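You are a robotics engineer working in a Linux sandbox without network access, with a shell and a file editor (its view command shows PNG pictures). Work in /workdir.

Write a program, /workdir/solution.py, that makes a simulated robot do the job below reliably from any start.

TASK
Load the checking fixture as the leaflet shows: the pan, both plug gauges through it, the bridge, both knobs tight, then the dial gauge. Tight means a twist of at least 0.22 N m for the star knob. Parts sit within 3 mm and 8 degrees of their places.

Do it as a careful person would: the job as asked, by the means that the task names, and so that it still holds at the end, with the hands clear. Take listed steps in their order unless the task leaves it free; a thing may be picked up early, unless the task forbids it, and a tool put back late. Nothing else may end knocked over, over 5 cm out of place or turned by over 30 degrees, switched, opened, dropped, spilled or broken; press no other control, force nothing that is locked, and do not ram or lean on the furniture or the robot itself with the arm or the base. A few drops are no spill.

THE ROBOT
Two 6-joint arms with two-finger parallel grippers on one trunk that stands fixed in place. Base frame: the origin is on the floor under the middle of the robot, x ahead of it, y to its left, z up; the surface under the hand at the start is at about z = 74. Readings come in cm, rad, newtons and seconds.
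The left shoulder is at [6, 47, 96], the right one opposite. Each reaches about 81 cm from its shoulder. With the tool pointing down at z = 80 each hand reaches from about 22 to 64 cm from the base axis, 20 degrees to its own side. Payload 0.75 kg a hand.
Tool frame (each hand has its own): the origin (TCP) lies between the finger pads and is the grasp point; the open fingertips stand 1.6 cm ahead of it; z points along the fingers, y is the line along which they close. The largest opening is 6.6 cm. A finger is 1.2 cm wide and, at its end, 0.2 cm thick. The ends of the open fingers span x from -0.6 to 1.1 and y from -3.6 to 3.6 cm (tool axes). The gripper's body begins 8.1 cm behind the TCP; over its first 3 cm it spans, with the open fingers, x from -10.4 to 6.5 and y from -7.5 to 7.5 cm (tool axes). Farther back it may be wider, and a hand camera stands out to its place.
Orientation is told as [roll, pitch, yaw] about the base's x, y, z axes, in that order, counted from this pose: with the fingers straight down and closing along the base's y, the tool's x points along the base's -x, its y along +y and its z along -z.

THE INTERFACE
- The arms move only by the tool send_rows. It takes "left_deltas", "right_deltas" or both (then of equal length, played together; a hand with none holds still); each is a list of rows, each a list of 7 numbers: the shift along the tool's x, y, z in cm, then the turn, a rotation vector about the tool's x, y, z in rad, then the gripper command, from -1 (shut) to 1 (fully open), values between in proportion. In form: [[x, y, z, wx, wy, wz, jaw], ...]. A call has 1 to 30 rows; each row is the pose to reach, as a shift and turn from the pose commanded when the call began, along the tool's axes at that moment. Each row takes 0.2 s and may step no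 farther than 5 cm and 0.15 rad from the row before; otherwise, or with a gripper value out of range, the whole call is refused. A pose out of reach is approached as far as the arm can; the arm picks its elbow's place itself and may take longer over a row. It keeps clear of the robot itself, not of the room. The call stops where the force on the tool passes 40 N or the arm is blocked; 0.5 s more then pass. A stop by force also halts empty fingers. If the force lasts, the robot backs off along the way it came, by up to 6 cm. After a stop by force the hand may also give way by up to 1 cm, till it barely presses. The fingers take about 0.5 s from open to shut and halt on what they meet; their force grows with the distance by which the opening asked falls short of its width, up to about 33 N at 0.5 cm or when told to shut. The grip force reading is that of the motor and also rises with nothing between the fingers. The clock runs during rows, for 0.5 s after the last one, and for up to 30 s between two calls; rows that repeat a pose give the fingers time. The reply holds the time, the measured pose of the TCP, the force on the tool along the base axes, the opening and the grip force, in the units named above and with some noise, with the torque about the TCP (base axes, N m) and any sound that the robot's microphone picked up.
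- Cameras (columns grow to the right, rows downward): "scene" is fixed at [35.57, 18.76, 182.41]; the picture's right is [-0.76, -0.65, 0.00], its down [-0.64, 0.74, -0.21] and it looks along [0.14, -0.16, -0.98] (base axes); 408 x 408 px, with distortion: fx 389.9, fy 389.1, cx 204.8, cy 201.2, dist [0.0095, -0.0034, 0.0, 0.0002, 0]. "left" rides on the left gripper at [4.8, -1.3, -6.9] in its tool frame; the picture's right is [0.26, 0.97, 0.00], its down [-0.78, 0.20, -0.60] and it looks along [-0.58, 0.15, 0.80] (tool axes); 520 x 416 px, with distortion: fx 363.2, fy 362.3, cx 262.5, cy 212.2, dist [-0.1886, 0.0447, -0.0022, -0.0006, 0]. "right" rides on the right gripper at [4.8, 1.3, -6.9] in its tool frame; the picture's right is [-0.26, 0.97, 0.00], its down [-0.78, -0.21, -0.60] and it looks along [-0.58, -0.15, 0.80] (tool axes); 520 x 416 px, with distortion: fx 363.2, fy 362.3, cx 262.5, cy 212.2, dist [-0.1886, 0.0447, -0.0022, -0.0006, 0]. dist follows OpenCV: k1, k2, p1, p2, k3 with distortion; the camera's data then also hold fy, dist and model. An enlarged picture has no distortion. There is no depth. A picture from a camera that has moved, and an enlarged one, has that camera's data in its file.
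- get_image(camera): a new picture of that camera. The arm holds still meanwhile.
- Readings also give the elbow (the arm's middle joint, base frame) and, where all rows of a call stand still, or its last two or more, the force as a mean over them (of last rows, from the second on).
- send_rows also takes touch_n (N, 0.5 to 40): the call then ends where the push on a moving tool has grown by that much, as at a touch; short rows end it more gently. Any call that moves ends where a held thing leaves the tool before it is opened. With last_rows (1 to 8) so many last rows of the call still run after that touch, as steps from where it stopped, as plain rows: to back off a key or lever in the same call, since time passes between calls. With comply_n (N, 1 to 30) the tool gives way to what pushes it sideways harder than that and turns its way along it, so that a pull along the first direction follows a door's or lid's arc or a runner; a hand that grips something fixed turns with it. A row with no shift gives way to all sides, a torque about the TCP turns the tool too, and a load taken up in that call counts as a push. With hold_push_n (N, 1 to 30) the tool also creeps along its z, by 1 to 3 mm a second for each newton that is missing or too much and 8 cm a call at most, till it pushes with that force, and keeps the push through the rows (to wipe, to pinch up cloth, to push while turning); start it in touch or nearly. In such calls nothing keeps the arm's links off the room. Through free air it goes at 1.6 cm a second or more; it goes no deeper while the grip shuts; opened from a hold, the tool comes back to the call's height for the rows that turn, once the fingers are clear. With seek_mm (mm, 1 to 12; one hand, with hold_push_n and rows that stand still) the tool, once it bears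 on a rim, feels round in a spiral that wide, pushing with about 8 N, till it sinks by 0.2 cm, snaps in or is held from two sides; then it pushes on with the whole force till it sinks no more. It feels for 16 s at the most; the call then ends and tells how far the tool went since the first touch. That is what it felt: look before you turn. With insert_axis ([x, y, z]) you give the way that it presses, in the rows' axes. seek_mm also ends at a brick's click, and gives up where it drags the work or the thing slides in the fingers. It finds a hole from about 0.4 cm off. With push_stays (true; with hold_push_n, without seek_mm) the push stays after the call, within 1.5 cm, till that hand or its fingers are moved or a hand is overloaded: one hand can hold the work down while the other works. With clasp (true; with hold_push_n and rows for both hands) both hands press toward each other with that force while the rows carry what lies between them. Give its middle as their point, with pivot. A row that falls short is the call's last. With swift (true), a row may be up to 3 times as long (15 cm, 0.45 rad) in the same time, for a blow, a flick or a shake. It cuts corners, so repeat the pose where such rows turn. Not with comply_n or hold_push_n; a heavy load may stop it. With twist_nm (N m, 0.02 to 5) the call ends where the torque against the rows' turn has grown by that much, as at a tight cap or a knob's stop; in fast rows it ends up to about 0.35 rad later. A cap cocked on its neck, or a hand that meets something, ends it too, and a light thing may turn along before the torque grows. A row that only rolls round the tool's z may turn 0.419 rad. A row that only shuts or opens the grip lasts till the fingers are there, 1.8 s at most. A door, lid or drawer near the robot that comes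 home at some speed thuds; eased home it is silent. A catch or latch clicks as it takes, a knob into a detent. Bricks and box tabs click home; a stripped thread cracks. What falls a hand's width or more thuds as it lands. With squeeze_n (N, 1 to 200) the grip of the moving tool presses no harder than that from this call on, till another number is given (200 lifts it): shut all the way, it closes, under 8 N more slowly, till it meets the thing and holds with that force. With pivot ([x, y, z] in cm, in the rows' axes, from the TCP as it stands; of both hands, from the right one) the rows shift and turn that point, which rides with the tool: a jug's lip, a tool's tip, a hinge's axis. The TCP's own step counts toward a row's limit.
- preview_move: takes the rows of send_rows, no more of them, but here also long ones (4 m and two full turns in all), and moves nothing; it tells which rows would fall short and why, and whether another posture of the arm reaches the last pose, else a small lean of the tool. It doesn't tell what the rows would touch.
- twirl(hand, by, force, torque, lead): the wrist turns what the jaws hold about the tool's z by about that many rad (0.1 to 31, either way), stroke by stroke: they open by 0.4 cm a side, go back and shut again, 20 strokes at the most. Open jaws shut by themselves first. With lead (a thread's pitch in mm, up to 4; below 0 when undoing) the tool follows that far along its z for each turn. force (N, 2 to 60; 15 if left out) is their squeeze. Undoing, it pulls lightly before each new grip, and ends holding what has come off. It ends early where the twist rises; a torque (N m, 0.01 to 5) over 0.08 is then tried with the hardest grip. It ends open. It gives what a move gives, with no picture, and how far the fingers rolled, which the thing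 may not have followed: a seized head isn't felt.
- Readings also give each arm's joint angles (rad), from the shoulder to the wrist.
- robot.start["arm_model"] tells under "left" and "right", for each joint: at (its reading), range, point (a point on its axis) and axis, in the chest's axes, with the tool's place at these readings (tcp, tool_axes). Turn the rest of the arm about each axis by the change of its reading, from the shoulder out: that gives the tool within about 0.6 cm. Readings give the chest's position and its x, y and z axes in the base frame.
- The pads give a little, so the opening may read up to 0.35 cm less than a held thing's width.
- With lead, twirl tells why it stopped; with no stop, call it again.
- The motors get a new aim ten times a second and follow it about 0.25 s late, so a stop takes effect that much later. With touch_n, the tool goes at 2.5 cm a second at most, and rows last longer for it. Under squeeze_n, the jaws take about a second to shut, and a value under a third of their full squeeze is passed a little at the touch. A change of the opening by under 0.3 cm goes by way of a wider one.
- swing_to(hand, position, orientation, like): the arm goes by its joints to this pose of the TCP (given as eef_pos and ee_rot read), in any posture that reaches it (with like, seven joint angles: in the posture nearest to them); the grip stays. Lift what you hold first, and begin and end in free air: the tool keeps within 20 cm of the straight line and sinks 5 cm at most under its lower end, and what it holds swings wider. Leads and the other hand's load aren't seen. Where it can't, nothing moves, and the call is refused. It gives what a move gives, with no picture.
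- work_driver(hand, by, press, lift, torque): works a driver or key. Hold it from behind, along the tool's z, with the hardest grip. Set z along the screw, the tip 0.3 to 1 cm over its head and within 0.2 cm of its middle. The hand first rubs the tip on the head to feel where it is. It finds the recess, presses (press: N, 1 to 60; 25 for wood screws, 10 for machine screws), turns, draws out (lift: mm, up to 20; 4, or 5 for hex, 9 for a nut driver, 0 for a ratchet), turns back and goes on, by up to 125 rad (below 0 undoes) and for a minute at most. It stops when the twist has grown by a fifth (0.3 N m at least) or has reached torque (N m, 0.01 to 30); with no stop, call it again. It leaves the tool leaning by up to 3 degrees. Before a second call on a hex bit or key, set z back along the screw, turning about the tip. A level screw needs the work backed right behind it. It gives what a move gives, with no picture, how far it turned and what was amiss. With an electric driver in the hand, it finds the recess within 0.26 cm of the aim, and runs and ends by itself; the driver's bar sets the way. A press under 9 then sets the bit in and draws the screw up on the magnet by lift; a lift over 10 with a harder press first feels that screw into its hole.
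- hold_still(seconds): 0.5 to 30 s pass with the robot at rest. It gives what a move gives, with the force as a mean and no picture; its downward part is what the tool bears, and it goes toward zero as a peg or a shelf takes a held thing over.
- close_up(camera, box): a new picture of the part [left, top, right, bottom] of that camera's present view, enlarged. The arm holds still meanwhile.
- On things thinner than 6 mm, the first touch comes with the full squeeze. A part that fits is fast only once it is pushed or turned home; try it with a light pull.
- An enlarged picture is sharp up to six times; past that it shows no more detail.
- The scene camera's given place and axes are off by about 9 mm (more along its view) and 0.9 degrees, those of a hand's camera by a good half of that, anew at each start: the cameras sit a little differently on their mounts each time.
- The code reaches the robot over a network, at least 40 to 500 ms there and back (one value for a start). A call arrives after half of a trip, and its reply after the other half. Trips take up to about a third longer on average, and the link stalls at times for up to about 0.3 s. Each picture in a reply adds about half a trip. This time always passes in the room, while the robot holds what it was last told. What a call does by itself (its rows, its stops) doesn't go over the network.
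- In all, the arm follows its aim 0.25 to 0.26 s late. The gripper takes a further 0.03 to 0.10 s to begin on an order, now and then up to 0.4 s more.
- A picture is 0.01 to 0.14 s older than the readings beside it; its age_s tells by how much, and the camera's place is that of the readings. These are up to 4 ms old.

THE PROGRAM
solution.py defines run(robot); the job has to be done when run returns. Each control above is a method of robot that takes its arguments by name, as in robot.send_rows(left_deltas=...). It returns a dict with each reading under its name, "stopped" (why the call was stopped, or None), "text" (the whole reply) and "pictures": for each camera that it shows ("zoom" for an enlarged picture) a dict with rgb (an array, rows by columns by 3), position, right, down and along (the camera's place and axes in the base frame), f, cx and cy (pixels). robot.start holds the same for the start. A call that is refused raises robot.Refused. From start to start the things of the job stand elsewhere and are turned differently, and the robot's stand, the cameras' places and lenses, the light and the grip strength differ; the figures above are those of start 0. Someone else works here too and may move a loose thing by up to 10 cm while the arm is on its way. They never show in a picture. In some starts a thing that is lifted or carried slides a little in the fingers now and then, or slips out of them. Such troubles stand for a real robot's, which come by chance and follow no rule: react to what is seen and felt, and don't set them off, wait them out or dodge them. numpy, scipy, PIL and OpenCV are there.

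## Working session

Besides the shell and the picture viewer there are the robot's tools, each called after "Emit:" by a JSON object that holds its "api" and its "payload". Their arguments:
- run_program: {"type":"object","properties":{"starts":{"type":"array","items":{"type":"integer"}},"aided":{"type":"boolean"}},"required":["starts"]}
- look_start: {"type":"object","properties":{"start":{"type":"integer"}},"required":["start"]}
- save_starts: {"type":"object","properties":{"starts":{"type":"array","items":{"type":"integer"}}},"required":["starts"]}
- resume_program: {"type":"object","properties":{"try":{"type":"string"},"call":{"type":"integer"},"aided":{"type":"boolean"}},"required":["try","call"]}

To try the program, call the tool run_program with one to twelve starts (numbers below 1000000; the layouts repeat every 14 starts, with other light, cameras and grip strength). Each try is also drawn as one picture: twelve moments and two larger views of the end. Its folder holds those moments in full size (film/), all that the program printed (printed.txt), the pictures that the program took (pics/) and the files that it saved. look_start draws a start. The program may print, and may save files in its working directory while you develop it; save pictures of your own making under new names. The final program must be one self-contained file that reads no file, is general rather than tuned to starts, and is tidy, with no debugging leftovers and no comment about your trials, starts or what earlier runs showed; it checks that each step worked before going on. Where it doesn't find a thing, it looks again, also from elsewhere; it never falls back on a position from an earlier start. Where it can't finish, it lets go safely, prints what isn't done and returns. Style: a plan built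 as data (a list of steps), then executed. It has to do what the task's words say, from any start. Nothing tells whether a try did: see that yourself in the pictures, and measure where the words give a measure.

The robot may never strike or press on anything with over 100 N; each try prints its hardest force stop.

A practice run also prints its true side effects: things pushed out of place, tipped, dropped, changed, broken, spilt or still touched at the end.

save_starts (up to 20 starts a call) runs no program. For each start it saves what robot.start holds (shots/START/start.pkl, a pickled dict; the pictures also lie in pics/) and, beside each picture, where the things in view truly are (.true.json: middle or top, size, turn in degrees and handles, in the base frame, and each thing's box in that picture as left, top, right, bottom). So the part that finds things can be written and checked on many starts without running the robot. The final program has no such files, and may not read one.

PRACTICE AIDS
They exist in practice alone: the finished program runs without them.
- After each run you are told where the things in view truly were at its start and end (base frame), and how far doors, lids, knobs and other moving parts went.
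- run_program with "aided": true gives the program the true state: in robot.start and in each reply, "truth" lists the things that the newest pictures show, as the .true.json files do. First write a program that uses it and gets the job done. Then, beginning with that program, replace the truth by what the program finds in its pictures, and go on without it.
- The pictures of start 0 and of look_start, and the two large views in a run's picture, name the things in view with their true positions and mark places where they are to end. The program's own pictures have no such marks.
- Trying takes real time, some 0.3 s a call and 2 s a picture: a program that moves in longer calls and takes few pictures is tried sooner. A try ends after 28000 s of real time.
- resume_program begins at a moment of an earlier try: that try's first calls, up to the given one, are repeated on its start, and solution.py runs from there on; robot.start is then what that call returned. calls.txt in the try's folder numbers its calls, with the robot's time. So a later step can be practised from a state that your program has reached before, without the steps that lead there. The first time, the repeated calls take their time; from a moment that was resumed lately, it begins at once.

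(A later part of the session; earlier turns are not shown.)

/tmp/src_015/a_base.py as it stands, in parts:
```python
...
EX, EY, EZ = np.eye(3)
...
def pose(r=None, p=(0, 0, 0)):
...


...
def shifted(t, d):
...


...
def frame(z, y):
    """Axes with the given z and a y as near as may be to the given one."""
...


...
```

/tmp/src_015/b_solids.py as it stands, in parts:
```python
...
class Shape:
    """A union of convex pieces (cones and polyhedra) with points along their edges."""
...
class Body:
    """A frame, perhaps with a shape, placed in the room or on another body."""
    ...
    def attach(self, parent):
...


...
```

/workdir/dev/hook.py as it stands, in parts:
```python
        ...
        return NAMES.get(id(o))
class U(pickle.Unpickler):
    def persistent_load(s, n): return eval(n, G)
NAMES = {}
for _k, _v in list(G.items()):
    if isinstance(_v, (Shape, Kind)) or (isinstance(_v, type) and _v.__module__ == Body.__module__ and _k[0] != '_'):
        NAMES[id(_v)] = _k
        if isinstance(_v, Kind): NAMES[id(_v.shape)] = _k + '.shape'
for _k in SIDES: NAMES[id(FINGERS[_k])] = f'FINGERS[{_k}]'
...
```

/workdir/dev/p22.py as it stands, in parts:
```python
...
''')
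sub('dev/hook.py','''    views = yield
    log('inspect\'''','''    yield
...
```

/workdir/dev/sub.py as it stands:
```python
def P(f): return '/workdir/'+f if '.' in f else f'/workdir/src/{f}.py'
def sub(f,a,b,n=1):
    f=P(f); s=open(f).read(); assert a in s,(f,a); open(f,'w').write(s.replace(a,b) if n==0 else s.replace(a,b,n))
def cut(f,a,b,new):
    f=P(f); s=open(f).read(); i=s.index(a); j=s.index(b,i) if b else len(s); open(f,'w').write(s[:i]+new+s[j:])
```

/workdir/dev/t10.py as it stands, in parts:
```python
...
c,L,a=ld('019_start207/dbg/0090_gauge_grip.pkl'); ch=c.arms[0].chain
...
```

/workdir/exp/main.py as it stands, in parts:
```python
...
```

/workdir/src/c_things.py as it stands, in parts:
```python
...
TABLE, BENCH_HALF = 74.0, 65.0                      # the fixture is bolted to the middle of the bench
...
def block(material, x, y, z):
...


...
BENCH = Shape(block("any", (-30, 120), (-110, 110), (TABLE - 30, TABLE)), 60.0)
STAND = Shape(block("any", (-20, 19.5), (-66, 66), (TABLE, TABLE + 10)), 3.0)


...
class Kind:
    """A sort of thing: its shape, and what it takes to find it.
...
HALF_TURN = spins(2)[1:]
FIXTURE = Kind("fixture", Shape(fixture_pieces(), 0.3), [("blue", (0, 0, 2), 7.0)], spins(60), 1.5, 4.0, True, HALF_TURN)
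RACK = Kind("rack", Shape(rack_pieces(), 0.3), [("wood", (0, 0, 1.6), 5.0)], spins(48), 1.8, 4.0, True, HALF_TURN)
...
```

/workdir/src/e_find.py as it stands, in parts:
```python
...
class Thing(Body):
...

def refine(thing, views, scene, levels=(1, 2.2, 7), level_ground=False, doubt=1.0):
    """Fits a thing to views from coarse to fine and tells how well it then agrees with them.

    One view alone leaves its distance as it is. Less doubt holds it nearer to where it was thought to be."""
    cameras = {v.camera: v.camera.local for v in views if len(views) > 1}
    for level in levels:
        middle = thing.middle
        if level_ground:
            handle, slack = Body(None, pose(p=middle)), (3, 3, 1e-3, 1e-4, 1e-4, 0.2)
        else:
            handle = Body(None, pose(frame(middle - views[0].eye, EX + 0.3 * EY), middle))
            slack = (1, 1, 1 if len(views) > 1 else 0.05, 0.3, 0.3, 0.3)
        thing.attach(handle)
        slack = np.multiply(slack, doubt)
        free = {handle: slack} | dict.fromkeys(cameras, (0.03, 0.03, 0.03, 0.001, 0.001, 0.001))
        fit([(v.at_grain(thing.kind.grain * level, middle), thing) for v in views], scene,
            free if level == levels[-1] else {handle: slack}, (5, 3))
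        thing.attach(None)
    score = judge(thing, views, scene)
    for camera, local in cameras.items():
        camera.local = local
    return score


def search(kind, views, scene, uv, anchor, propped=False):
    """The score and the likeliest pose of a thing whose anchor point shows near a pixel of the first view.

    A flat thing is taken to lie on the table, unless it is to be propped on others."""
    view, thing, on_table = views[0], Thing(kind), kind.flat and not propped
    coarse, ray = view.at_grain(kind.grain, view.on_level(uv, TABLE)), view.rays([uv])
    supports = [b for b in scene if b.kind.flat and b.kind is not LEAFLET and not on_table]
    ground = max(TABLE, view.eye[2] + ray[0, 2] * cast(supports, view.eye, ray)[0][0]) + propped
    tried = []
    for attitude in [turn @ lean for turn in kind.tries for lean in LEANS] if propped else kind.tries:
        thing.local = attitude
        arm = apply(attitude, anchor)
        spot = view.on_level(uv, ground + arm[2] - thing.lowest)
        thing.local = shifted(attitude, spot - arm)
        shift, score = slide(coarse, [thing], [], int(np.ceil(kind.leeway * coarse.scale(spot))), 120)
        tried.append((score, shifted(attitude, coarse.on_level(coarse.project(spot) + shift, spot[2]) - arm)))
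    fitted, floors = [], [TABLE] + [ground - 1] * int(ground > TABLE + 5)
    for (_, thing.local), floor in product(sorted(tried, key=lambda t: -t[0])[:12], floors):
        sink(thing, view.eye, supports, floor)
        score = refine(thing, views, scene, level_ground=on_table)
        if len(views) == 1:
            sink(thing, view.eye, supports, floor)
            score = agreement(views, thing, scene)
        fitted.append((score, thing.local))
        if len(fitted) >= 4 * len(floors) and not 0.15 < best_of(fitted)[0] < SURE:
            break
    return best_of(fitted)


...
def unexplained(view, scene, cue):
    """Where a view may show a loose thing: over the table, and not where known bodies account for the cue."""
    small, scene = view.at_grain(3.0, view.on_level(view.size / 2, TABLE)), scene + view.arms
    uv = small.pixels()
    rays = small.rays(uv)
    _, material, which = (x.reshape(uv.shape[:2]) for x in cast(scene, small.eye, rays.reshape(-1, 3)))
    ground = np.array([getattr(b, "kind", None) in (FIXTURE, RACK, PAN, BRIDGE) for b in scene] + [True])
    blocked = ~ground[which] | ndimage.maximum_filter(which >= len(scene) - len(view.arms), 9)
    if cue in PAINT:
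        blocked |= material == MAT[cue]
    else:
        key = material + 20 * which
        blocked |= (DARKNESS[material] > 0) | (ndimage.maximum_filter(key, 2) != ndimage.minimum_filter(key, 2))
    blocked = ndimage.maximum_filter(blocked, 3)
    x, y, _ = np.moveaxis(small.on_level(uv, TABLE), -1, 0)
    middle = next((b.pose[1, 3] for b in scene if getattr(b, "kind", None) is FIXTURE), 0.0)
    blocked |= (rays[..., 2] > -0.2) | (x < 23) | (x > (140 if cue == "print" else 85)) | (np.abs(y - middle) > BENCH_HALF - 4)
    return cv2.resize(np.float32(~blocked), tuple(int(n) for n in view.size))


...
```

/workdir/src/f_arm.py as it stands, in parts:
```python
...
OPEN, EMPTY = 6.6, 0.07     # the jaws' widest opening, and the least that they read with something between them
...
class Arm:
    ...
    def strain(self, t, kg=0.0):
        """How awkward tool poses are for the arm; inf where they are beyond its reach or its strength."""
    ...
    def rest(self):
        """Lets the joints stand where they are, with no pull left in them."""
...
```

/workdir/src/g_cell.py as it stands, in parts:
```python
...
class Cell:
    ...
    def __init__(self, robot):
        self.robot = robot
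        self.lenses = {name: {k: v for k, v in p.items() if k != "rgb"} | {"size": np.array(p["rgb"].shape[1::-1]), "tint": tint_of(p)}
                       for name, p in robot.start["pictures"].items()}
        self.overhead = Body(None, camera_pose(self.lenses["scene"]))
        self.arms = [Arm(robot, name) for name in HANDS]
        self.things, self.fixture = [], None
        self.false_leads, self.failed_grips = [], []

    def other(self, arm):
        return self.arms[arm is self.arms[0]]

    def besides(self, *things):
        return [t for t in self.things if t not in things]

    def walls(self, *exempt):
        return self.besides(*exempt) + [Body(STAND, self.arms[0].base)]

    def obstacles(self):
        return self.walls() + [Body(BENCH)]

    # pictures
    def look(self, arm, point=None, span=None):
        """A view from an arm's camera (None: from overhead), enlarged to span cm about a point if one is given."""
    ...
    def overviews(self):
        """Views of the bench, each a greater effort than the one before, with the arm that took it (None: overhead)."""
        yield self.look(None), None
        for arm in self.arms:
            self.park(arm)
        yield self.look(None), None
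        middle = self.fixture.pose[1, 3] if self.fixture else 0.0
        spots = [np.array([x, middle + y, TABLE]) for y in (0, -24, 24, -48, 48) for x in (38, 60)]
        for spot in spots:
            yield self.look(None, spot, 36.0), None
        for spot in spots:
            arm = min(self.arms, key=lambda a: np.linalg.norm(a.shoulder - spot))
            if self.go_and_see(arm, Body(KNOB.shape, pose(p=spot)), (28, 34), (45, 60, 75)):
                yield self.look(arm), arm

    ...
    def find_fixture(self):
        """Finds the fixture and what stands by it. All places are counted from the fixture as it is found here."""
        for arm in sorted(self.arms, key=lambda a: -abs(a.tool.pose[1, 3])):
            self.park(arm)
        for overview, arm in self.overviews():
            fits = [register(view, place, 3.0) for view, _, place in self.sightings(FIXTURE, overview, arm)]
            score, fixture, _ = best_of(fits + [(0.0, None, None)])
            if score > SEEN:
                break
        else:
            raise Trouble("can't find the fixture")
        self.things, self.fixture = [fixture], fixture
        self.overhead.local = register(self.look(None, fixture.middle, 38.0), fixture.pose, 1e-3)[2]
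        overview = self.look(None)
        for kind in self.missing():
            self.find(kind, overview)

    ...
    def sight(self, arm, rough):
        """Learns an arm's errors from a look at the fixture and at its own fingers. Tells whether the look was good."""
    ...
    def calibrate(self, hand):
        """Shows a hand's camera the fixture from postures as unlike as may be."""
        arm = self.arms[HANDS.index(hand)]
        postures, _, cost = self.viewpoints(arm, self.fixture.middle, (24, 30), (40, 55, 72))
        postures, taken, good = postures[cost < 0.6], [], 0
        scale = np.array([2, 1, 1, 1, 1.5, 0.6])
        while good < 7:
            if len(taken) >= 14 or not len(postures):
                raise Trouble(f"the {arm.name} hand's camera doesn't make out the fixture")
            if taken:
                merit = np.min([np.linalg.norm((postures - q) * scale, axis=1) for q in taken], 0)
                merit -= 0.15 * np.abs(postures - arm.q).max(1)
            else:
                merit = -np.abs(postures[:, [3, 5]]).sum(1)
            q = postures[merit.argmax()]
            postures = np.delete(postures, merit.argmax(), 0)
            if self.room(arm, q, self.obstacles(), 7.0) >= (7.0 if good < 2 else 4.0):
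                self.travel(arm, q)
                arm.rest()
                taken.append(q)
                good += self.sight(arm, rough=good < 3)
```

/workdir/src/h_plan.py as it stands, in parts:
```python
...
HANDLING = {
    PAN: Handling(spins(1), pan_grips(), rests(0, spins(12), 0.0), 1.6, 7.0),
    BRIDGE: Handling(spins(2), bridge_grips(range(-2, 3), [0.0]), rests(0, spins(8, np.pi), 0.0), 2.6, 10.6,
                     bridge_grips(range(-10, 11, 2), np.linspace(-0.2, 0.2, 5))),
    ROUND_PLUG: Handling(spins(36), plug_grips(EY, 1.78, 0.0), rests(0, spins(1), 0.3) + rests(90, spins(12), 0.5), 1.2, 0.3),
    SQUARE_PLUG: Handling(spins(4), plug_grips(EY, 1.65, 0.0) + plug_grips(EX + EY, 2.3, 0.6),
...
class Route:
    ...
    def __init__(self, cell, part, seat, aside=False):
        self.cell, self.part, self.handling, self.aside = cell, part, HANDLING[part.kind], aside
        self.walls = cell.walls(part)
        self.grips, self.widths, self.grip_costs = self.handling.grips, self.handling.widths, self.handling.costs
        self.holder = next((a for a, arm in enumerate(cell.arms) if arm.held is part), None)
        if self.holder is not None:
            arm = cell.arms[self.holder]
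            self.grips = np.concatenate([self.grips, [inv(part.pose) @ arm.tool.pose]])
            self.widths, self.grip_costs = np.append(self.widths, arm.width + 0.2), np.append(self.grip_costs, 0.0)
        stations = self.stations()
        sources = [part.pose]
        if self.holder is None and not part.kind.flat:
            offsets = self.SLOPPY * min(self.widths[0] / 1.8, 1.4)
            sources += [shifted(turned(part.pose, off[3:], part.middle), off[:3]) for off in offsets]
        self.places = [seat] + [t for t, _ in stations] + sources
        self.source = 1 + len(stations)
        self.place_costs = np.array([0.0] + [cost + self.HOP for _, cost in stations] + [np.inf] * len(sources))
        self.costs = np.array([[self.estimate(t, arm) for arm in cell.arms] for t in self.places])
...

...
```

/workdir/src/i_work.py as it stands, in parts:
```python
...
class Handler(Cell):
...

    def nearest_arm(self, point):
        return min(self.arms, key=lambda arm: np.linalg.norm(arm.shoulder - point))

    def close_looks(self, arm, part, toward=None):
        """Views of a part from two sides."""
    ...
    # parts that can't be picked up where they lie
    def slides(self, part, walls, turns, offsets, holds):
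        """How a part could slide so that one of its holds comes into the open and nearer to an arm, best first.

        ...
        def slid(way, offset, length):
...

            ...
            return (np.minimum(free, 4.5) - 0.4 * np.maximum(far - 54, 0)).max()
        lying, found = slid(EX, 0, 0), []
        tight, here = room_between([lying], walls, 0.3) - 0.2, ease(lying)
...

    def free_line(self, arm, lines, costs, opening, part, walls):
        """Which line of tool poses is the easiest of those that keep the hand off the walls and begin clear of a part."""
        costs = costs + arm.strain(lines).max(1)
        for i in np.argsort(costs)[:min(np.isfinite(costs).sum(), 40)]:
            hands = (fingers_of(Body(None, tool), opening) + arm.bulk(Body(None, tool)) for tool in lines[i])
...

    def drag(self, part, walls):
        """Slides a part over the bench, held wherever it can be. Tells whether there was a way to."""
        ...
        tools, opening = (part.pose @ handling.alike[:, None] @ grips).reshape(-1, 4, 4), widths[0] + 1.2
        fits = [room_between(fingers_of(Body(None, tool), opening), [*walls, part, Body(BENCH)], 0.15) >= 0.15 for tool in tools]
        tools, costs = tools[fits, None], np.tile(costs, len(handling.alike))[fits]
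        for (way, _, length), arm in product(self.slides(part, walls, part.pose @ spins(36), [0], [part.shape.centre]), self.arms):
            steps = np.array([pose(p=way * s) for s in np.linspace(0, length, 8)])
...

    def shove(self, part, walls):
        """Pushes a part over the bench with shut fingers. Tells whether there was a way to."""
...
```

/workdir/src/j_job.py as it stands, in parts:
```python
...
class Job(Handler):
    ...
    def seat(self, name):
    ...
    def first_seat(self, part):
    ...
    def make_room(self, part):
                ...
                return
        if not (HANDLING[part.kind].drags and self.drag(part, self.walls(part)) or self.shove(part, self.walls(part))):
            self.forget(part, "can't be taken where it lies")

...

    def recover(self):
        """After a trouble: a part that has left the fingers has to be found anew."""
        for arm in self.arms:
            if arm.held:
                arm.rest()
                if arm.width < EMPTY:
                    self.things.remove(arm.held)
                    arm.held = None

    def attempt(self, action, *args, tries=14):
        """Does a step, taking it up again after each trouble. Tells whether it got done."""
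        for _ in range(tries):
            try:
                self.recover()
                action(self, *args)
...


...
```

View /workdir/dev/t.png

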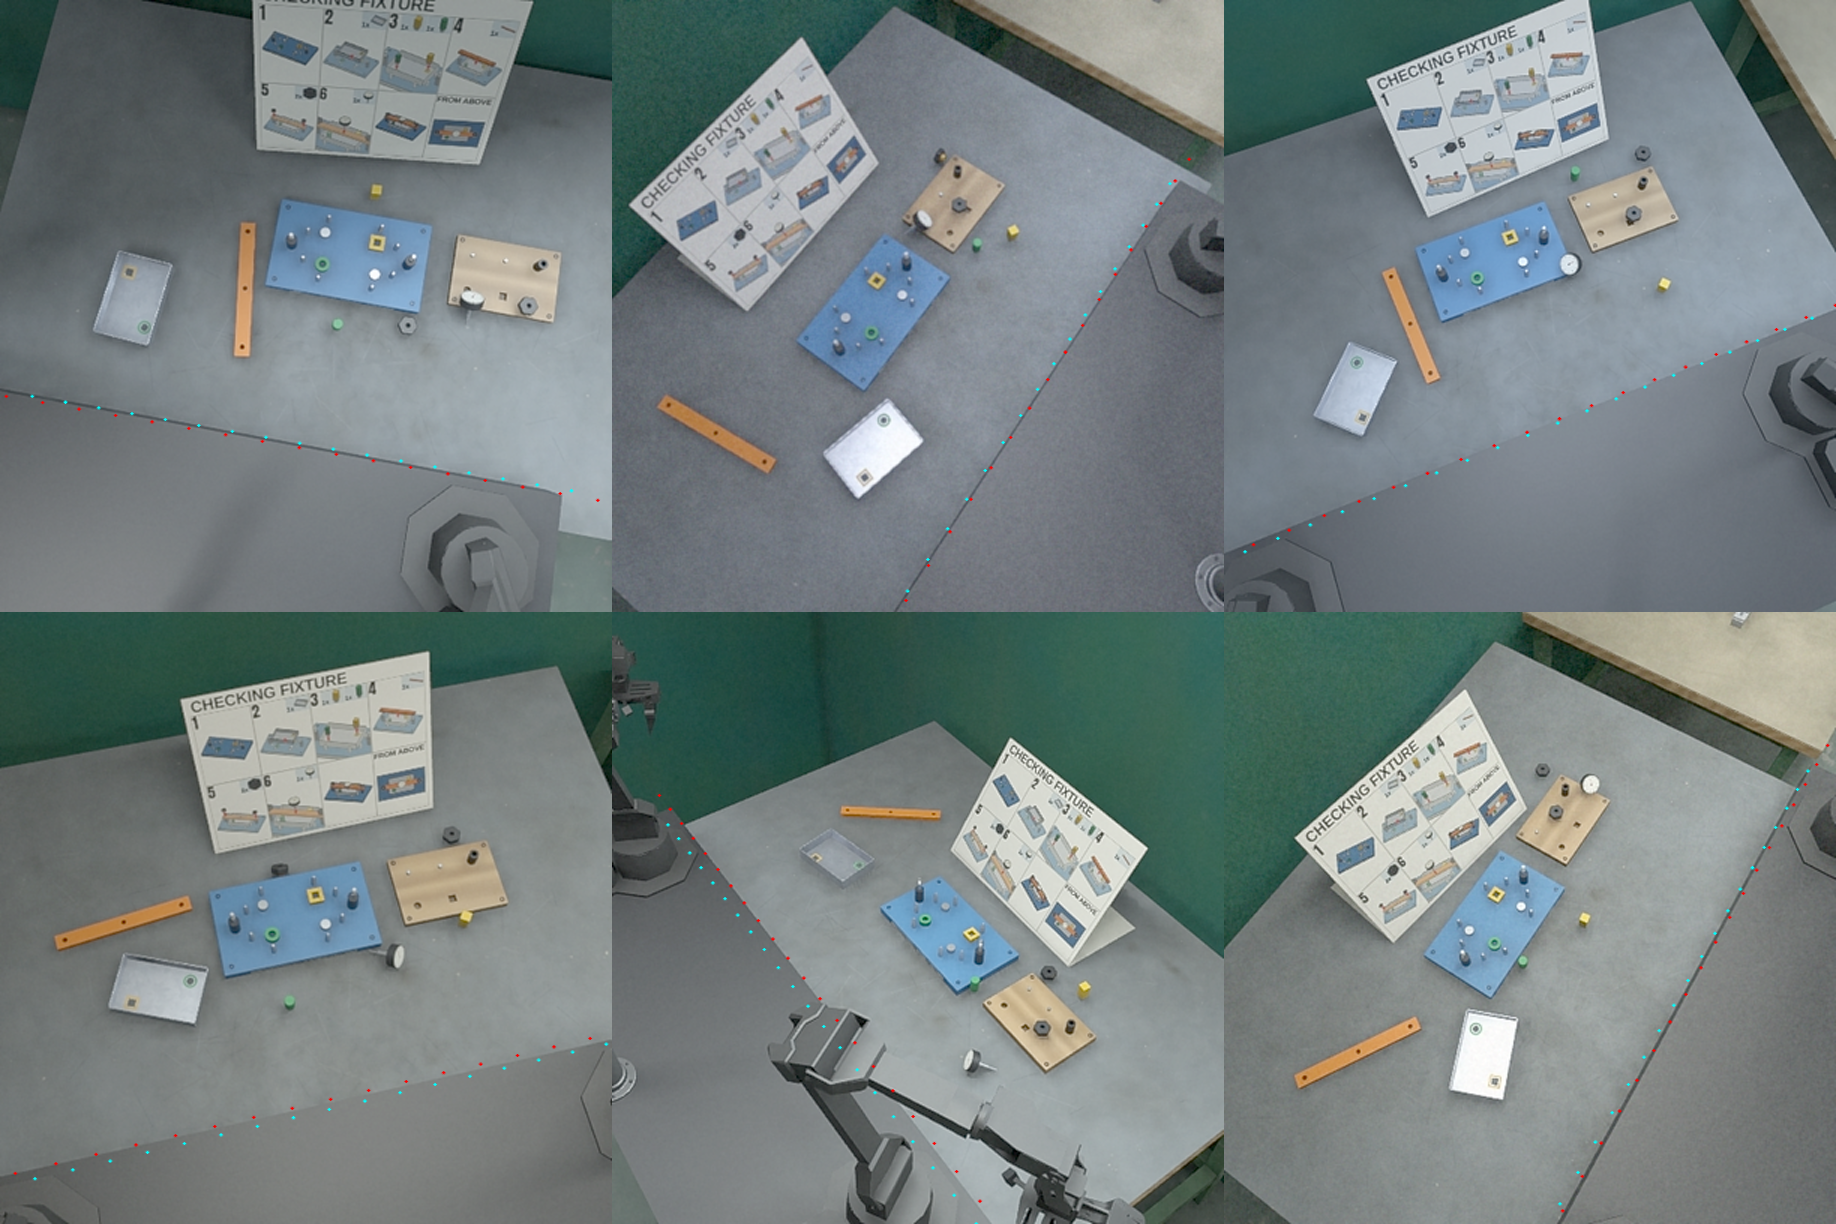

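```bash
cd /workdir && cat > /tmp/e.py <<'E'
from sub import *
sub('c_things','''STAND = Shape(block("any", (-20, 19.5), (-66, 66), (TABLE, TABLE + 10)), 3.0)
''','')
sub('c_things','''FIXTURE = Kind(''','''STAND = Kind("robot's stand", Shape(block("any", (-26, 12), (-59, 59), (-22, -12.7)), 1.5), [], [], 1.0, 0.0)     # from between the shoulders
FIXTURE = Kind(''')
sub('g_cell','''    def walls(self, *exempt):
        return self.besides(*exempt) + [Body(STAND, self.arms[0].base)]

    def obstacles(self):
        return self.walls() + [Body(BENCH)]
''','''    def obstacles(self):
        return self.things + [Body(BENCH)]
''')
sub('g_cell','''        self.things, self.fixture = [], None
''','''        self.stand = Thing(STAND)
        self.place_stand(margin=3.0)
        self.things, self.fixture = [self.stand], None
''')
sub('g_cell','''    def other(self, arm):''','''    def place_stand(self, margin):
        left, right = (arm.shoulder for arm in self.arms)
        self.stand.local = pose(frame(EZ, left - right), (left + right) / 2 + margin * EX)

    def other(self, arm):''')
sub('g_cell','self.things, self.fixture = [fixture], fixture','self.things, self.fixture = [self.stand, fixture], fixture')
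sub('g_cell','''                good += self.sight(arm, rough=good < 3)
''','''                good += self.sight(arm, rough=good < 3)
        self.place_stand(margin=0.0 if self.other(arm).sightings else 3.0)
''')
sub('h_plan','cell.walls(part)','cell.besides(part)')
sub('j_job','''        if not (HANDLING[part.kind].drags and self.drag(part, self.walls(part)) or self.shove(part, self.walls(part))):''',
'''        if not (HANDLING[part.kind].drags and self.drag(part) or self.shove(part)):''')
sub('i_work','def slides(self, part, walls, turns, offsets, holds):','def slides(self, part, turns, offsets, holds):')
sub('i_work','lying, found = slid(EX, 0, 0), []','lying, walls, found = slid(EX, 0, 0), self.besides(part), []')
sub('i_work','def free_line(self, arm, lines, costs, opening, part, walls):','def free_line(self, arm, lines, costs, opening, part):')
sub('i_work','that keep the hand off the walls and begin clear of a part','that begin clear of a part and keep the hand off all else')
sub('i_work','        costs = costs + arm.strain(lines).max(1)\n','        costs, walls = costs + arm.strain(lines).max(1), self.besides(part)\n')
sub('i_work','def drag(self, part, walls):','def drag(self, part):')
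sub('i_work','[*walls, part, Body(BENCH)], 0.15) >= 0.15 for tool','self.obstacles(), 0.15) >= 0.15 for tool')
sub('i_work','self.slides(part, walls, ','self.slides(part, ',0)
sub('i_work',', part, walls)\n',', part)\n',0)
sub('i_work','def shove(self, part, walls):','def shove(self, part):')
sub('e_find','(x < 23) |','(x < 15) |')
sub('g_cell','''        spots = [np.array([x, middle + y, TABLE]) for y in (0, -24, 24, -48, 48) for x in (38, 60)]
        for spot in spots:
            yield self.look(None, spot, 36.0), None
        for spot in spots:
            arm = min(self.arms, key=lambda a: np.linalg.norm(a.shoulder - spot))
''','''        lanes = middle + np.array([0, -24, 24, -48, 48])
        for y, x in product(lanes, (34, 60)):
            yield self.look(None, np.array([x, y, TABLE]), 36.0), None
        for y, x in product(lanes, (40, 60, 21)):
            spot = np.array([x, y, TABLE])
            arm = self.nearest_arm(spot)
''')
sub('i_work','''    def nearest_arm(self, point):
        return min(self.arms, key=lambda arm: np.linalg.norm(arm.shoulder - point))

''','')
sub('g_cell','''    def besides(''','''    def nearest_arm(self, point):
        return min(self.arms, key=lambda arm: np.linalg.norm(arm.shoulder - point))

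    def besides(''')
sub('e_find','level_ground=False, doubt=1.0):','level_ground=False, doubt=1.0, ranging=False):')
sub('e_find','''    One view alone leaves its distance as it is. Less doubt holds it nearer to where it was thought to be."""''',
'''    One view alone leaves its distance as it is, unless ranging has that told by its size.
    Less doubt holds it nearer to where it was thought to be."""''')
sub('e_find','1 if len(views) > 1 else 0.05','1 if len(views) > 1 or ranging else 0.05')
sub('e_find','''level_ground=on_table)
        if len(views) == 1:
''','''level_ground=on_table, ranging=propped)
        if len(views) == 1 and not (propped and thing.lowest > TABLE):
''')
cut('j_job','    def recover(self):','    def attempt','''    def recover(self):
        """After a trouble: a part that has left the fingers has to be found anew, first of all in a seat right below."""
        for arm in self.arms:
            if arm.held:
                arm.rest()
            if arm.held and arm.width < EMPTY:
                part, arm.held = arm.held, None
                part.attach(None)
                fall = (self.seat(self.first_seat(part)) - part.pose)[:3, 3]
                part.local = shifted(part.local, fall)
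                if np.hypot(*fall[:2]) > 1.0:
                    self.things.remove(part)

''')
sub('dev/hook.py','''class U(pickle.Unpickler):
    def persistent_load(s, n): return eval(n, G)
''','''class U(pickle.Unpickler):
    def persistent_load(s, n): return eval(n, G)
    def load(s):
        r = super().load(); c = r[0]
        if not hasattr(c, 'stand'): c.stand = Thing(STAND); c.place_stand(0.0); c.things.insert(0, c.stand)
        return r
''')
E
PYTHONPATH=dev python3 /tmp/e.py; grep -n "walls" src/*.py | cut -c1-140; ls runs/025_start219/pics | grep png | grep "^\(29\|30\|31\)[0-9]_" | tr '\n' ' '; ls runs/025_start219/dbg | tail -5
```

```text
src/h_plan.py:78:        self.walls = cell.besides(part)
src/h_plan.py:104:                if room_between([body], self.walls, 2.0) >= 2.0:
src/h_plan.py:109:        free = np.min([b.shape.distance(apply(inv(b.pose), spots)) for b in self.walls], 0) - np.median(shape.half)
src/h_plan.py:147:        bulk = room_between(arm.bulk(tool) + arm.limbs(arm.joints(tool.local)), [*self.walls, Body(BENCH), itself[0]], 2.0
src/h_plan.py:151:            room = min(room_between(fingers, self.walls, 0.8), room_between(fingers, itself, 0.8), 8 * (min(f.lowest for f
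src/i_work.py:111:            snags = sum(room_between([Body(b.shape, lift @ b.pose) for b in movers], walls, 0.0) for lift in lifts(way))
src/i_work.py:113:        movers, walls = [arm.held] + fingers_of(arm.tool, arm.width), self.besides(arm.held)
src/i_work.py:272:            free = np.min([b.shape.distance(apply(inv(b.pose), points + EZ * up)) - up / 2 for b in walls for up in (0, 9)
src/i_work.py:275:        lying, walls, found = slid(EX, 0, 0), self.besides(part), []
src/i_work.py:276:        tight, here = room_between([lying], walls, 0.3) - 0.2, ease(lying)
src/i_work.py:280:                if room_between([body], walls, 0.3) < tight:
src/i_work.py:287:        costs, walls = costs + arm.strain(lines).max(1), self.besides(part)
src/i_work.py:290:            if all(room_between(hand, walls + [part, Body(BENCH)] * (k == 0), 0.15) >= 0.15 for k, hand in enumerate(hands
291_zoom.png 292_zoom.png 293_zoom.png 298_zoom.png 301_zoom.png 305_zoom.png 306_zoom.png 314_zoom.png 315_zoom.png ck_0068.pkl
ck_0069.pkl
ck_0136.pkl
ck_0198.pkl
ck_0256.pkl
```

```bash
cd /workdir && cat b.sh && ls src exp dev && wc -l src/*.py && cat dev/resume.txt; ls runs | tail -20
```

```text
#!/bin/bash
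# dev build: b.sh [main]
cd /workdir; cat src/*.py dev/hook.py ${1:-exp/main.py} > solution.py; python3 -m py_compile solution.py && OMP_NUM_THREADS=1 python3 -c "import solution"
dev:
ba0.py
band.py
calib_all.py
chk.py
cl.sh
dbg
fake.py
fake14.pkl
fake16.pkl
fake17.pkl
fake18.pkl
fake20.pkl
fake21.pkl
fake25.pkl
fake7.pkl
fit_finger.py
fit_fix.py
fit_parts.py
fit_rack.py
fix.pkl
grip0.py
hook.py
job14.pkl
job18.pkl
job21.pkl
kin.pkl
kin.py
kin2.py
m0.png
m1.png
m2.png
mkfake.py
mont.py
mos.py
mos6.py
off.py
p20.py
p21.py
p22.py
p23.py
pe.py
resume.txt
shapefit.py
sm.sh
st.py
sub.py
t.png
t1.py
t10.py
t11.py
t12.py
t13.py
t14.py
t2.png
t2.py
t3.py
t4.py
t5.py
t6.py
t7.py
t8.py
t9.py
t_find.py
t_j.py
t_j2.py
t_leaf.py
t_plan.py
tile.py
tw.py
util.py
views1.pkl
views12.pkl
views5.pkl
views9.pkl

exp:
drop.py
e1.py
e2.py
e3.py
e4.py
e5.py
lib0.py
lift.py
m1.py
m2.py
m3.py
m4.py
main.py
percept.py

src:
a_base.py
b_solids.py
c_things.py
d_vision.py
e_find.py
f_arm.py
g_cell.py
h_plan.py
i_work.py
j_job.py
   142 src/a_base.py
   177 src/b_solids.py
   141 src/c_things.py
   206 src/d_vision.py
   166 src/e_find.py
   276 src/f_arm.py
   263 src/g_cell.py
   193 src/h_plan.py
   341 src/i_work.py
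   284 src/j_job.py
  2189 total
/workdir/runs/019_start211/dbg/ck_0530.pkl
019_start209
019_start210
019_start211
020_start207
021_start207
022_start207
023_start211
024_start211
025_start212
025_start213
025_start214
025_start215
025_start216
025_start217
025_start218
025_start219
025_start220
025_start221
025_start222
025_start223
```

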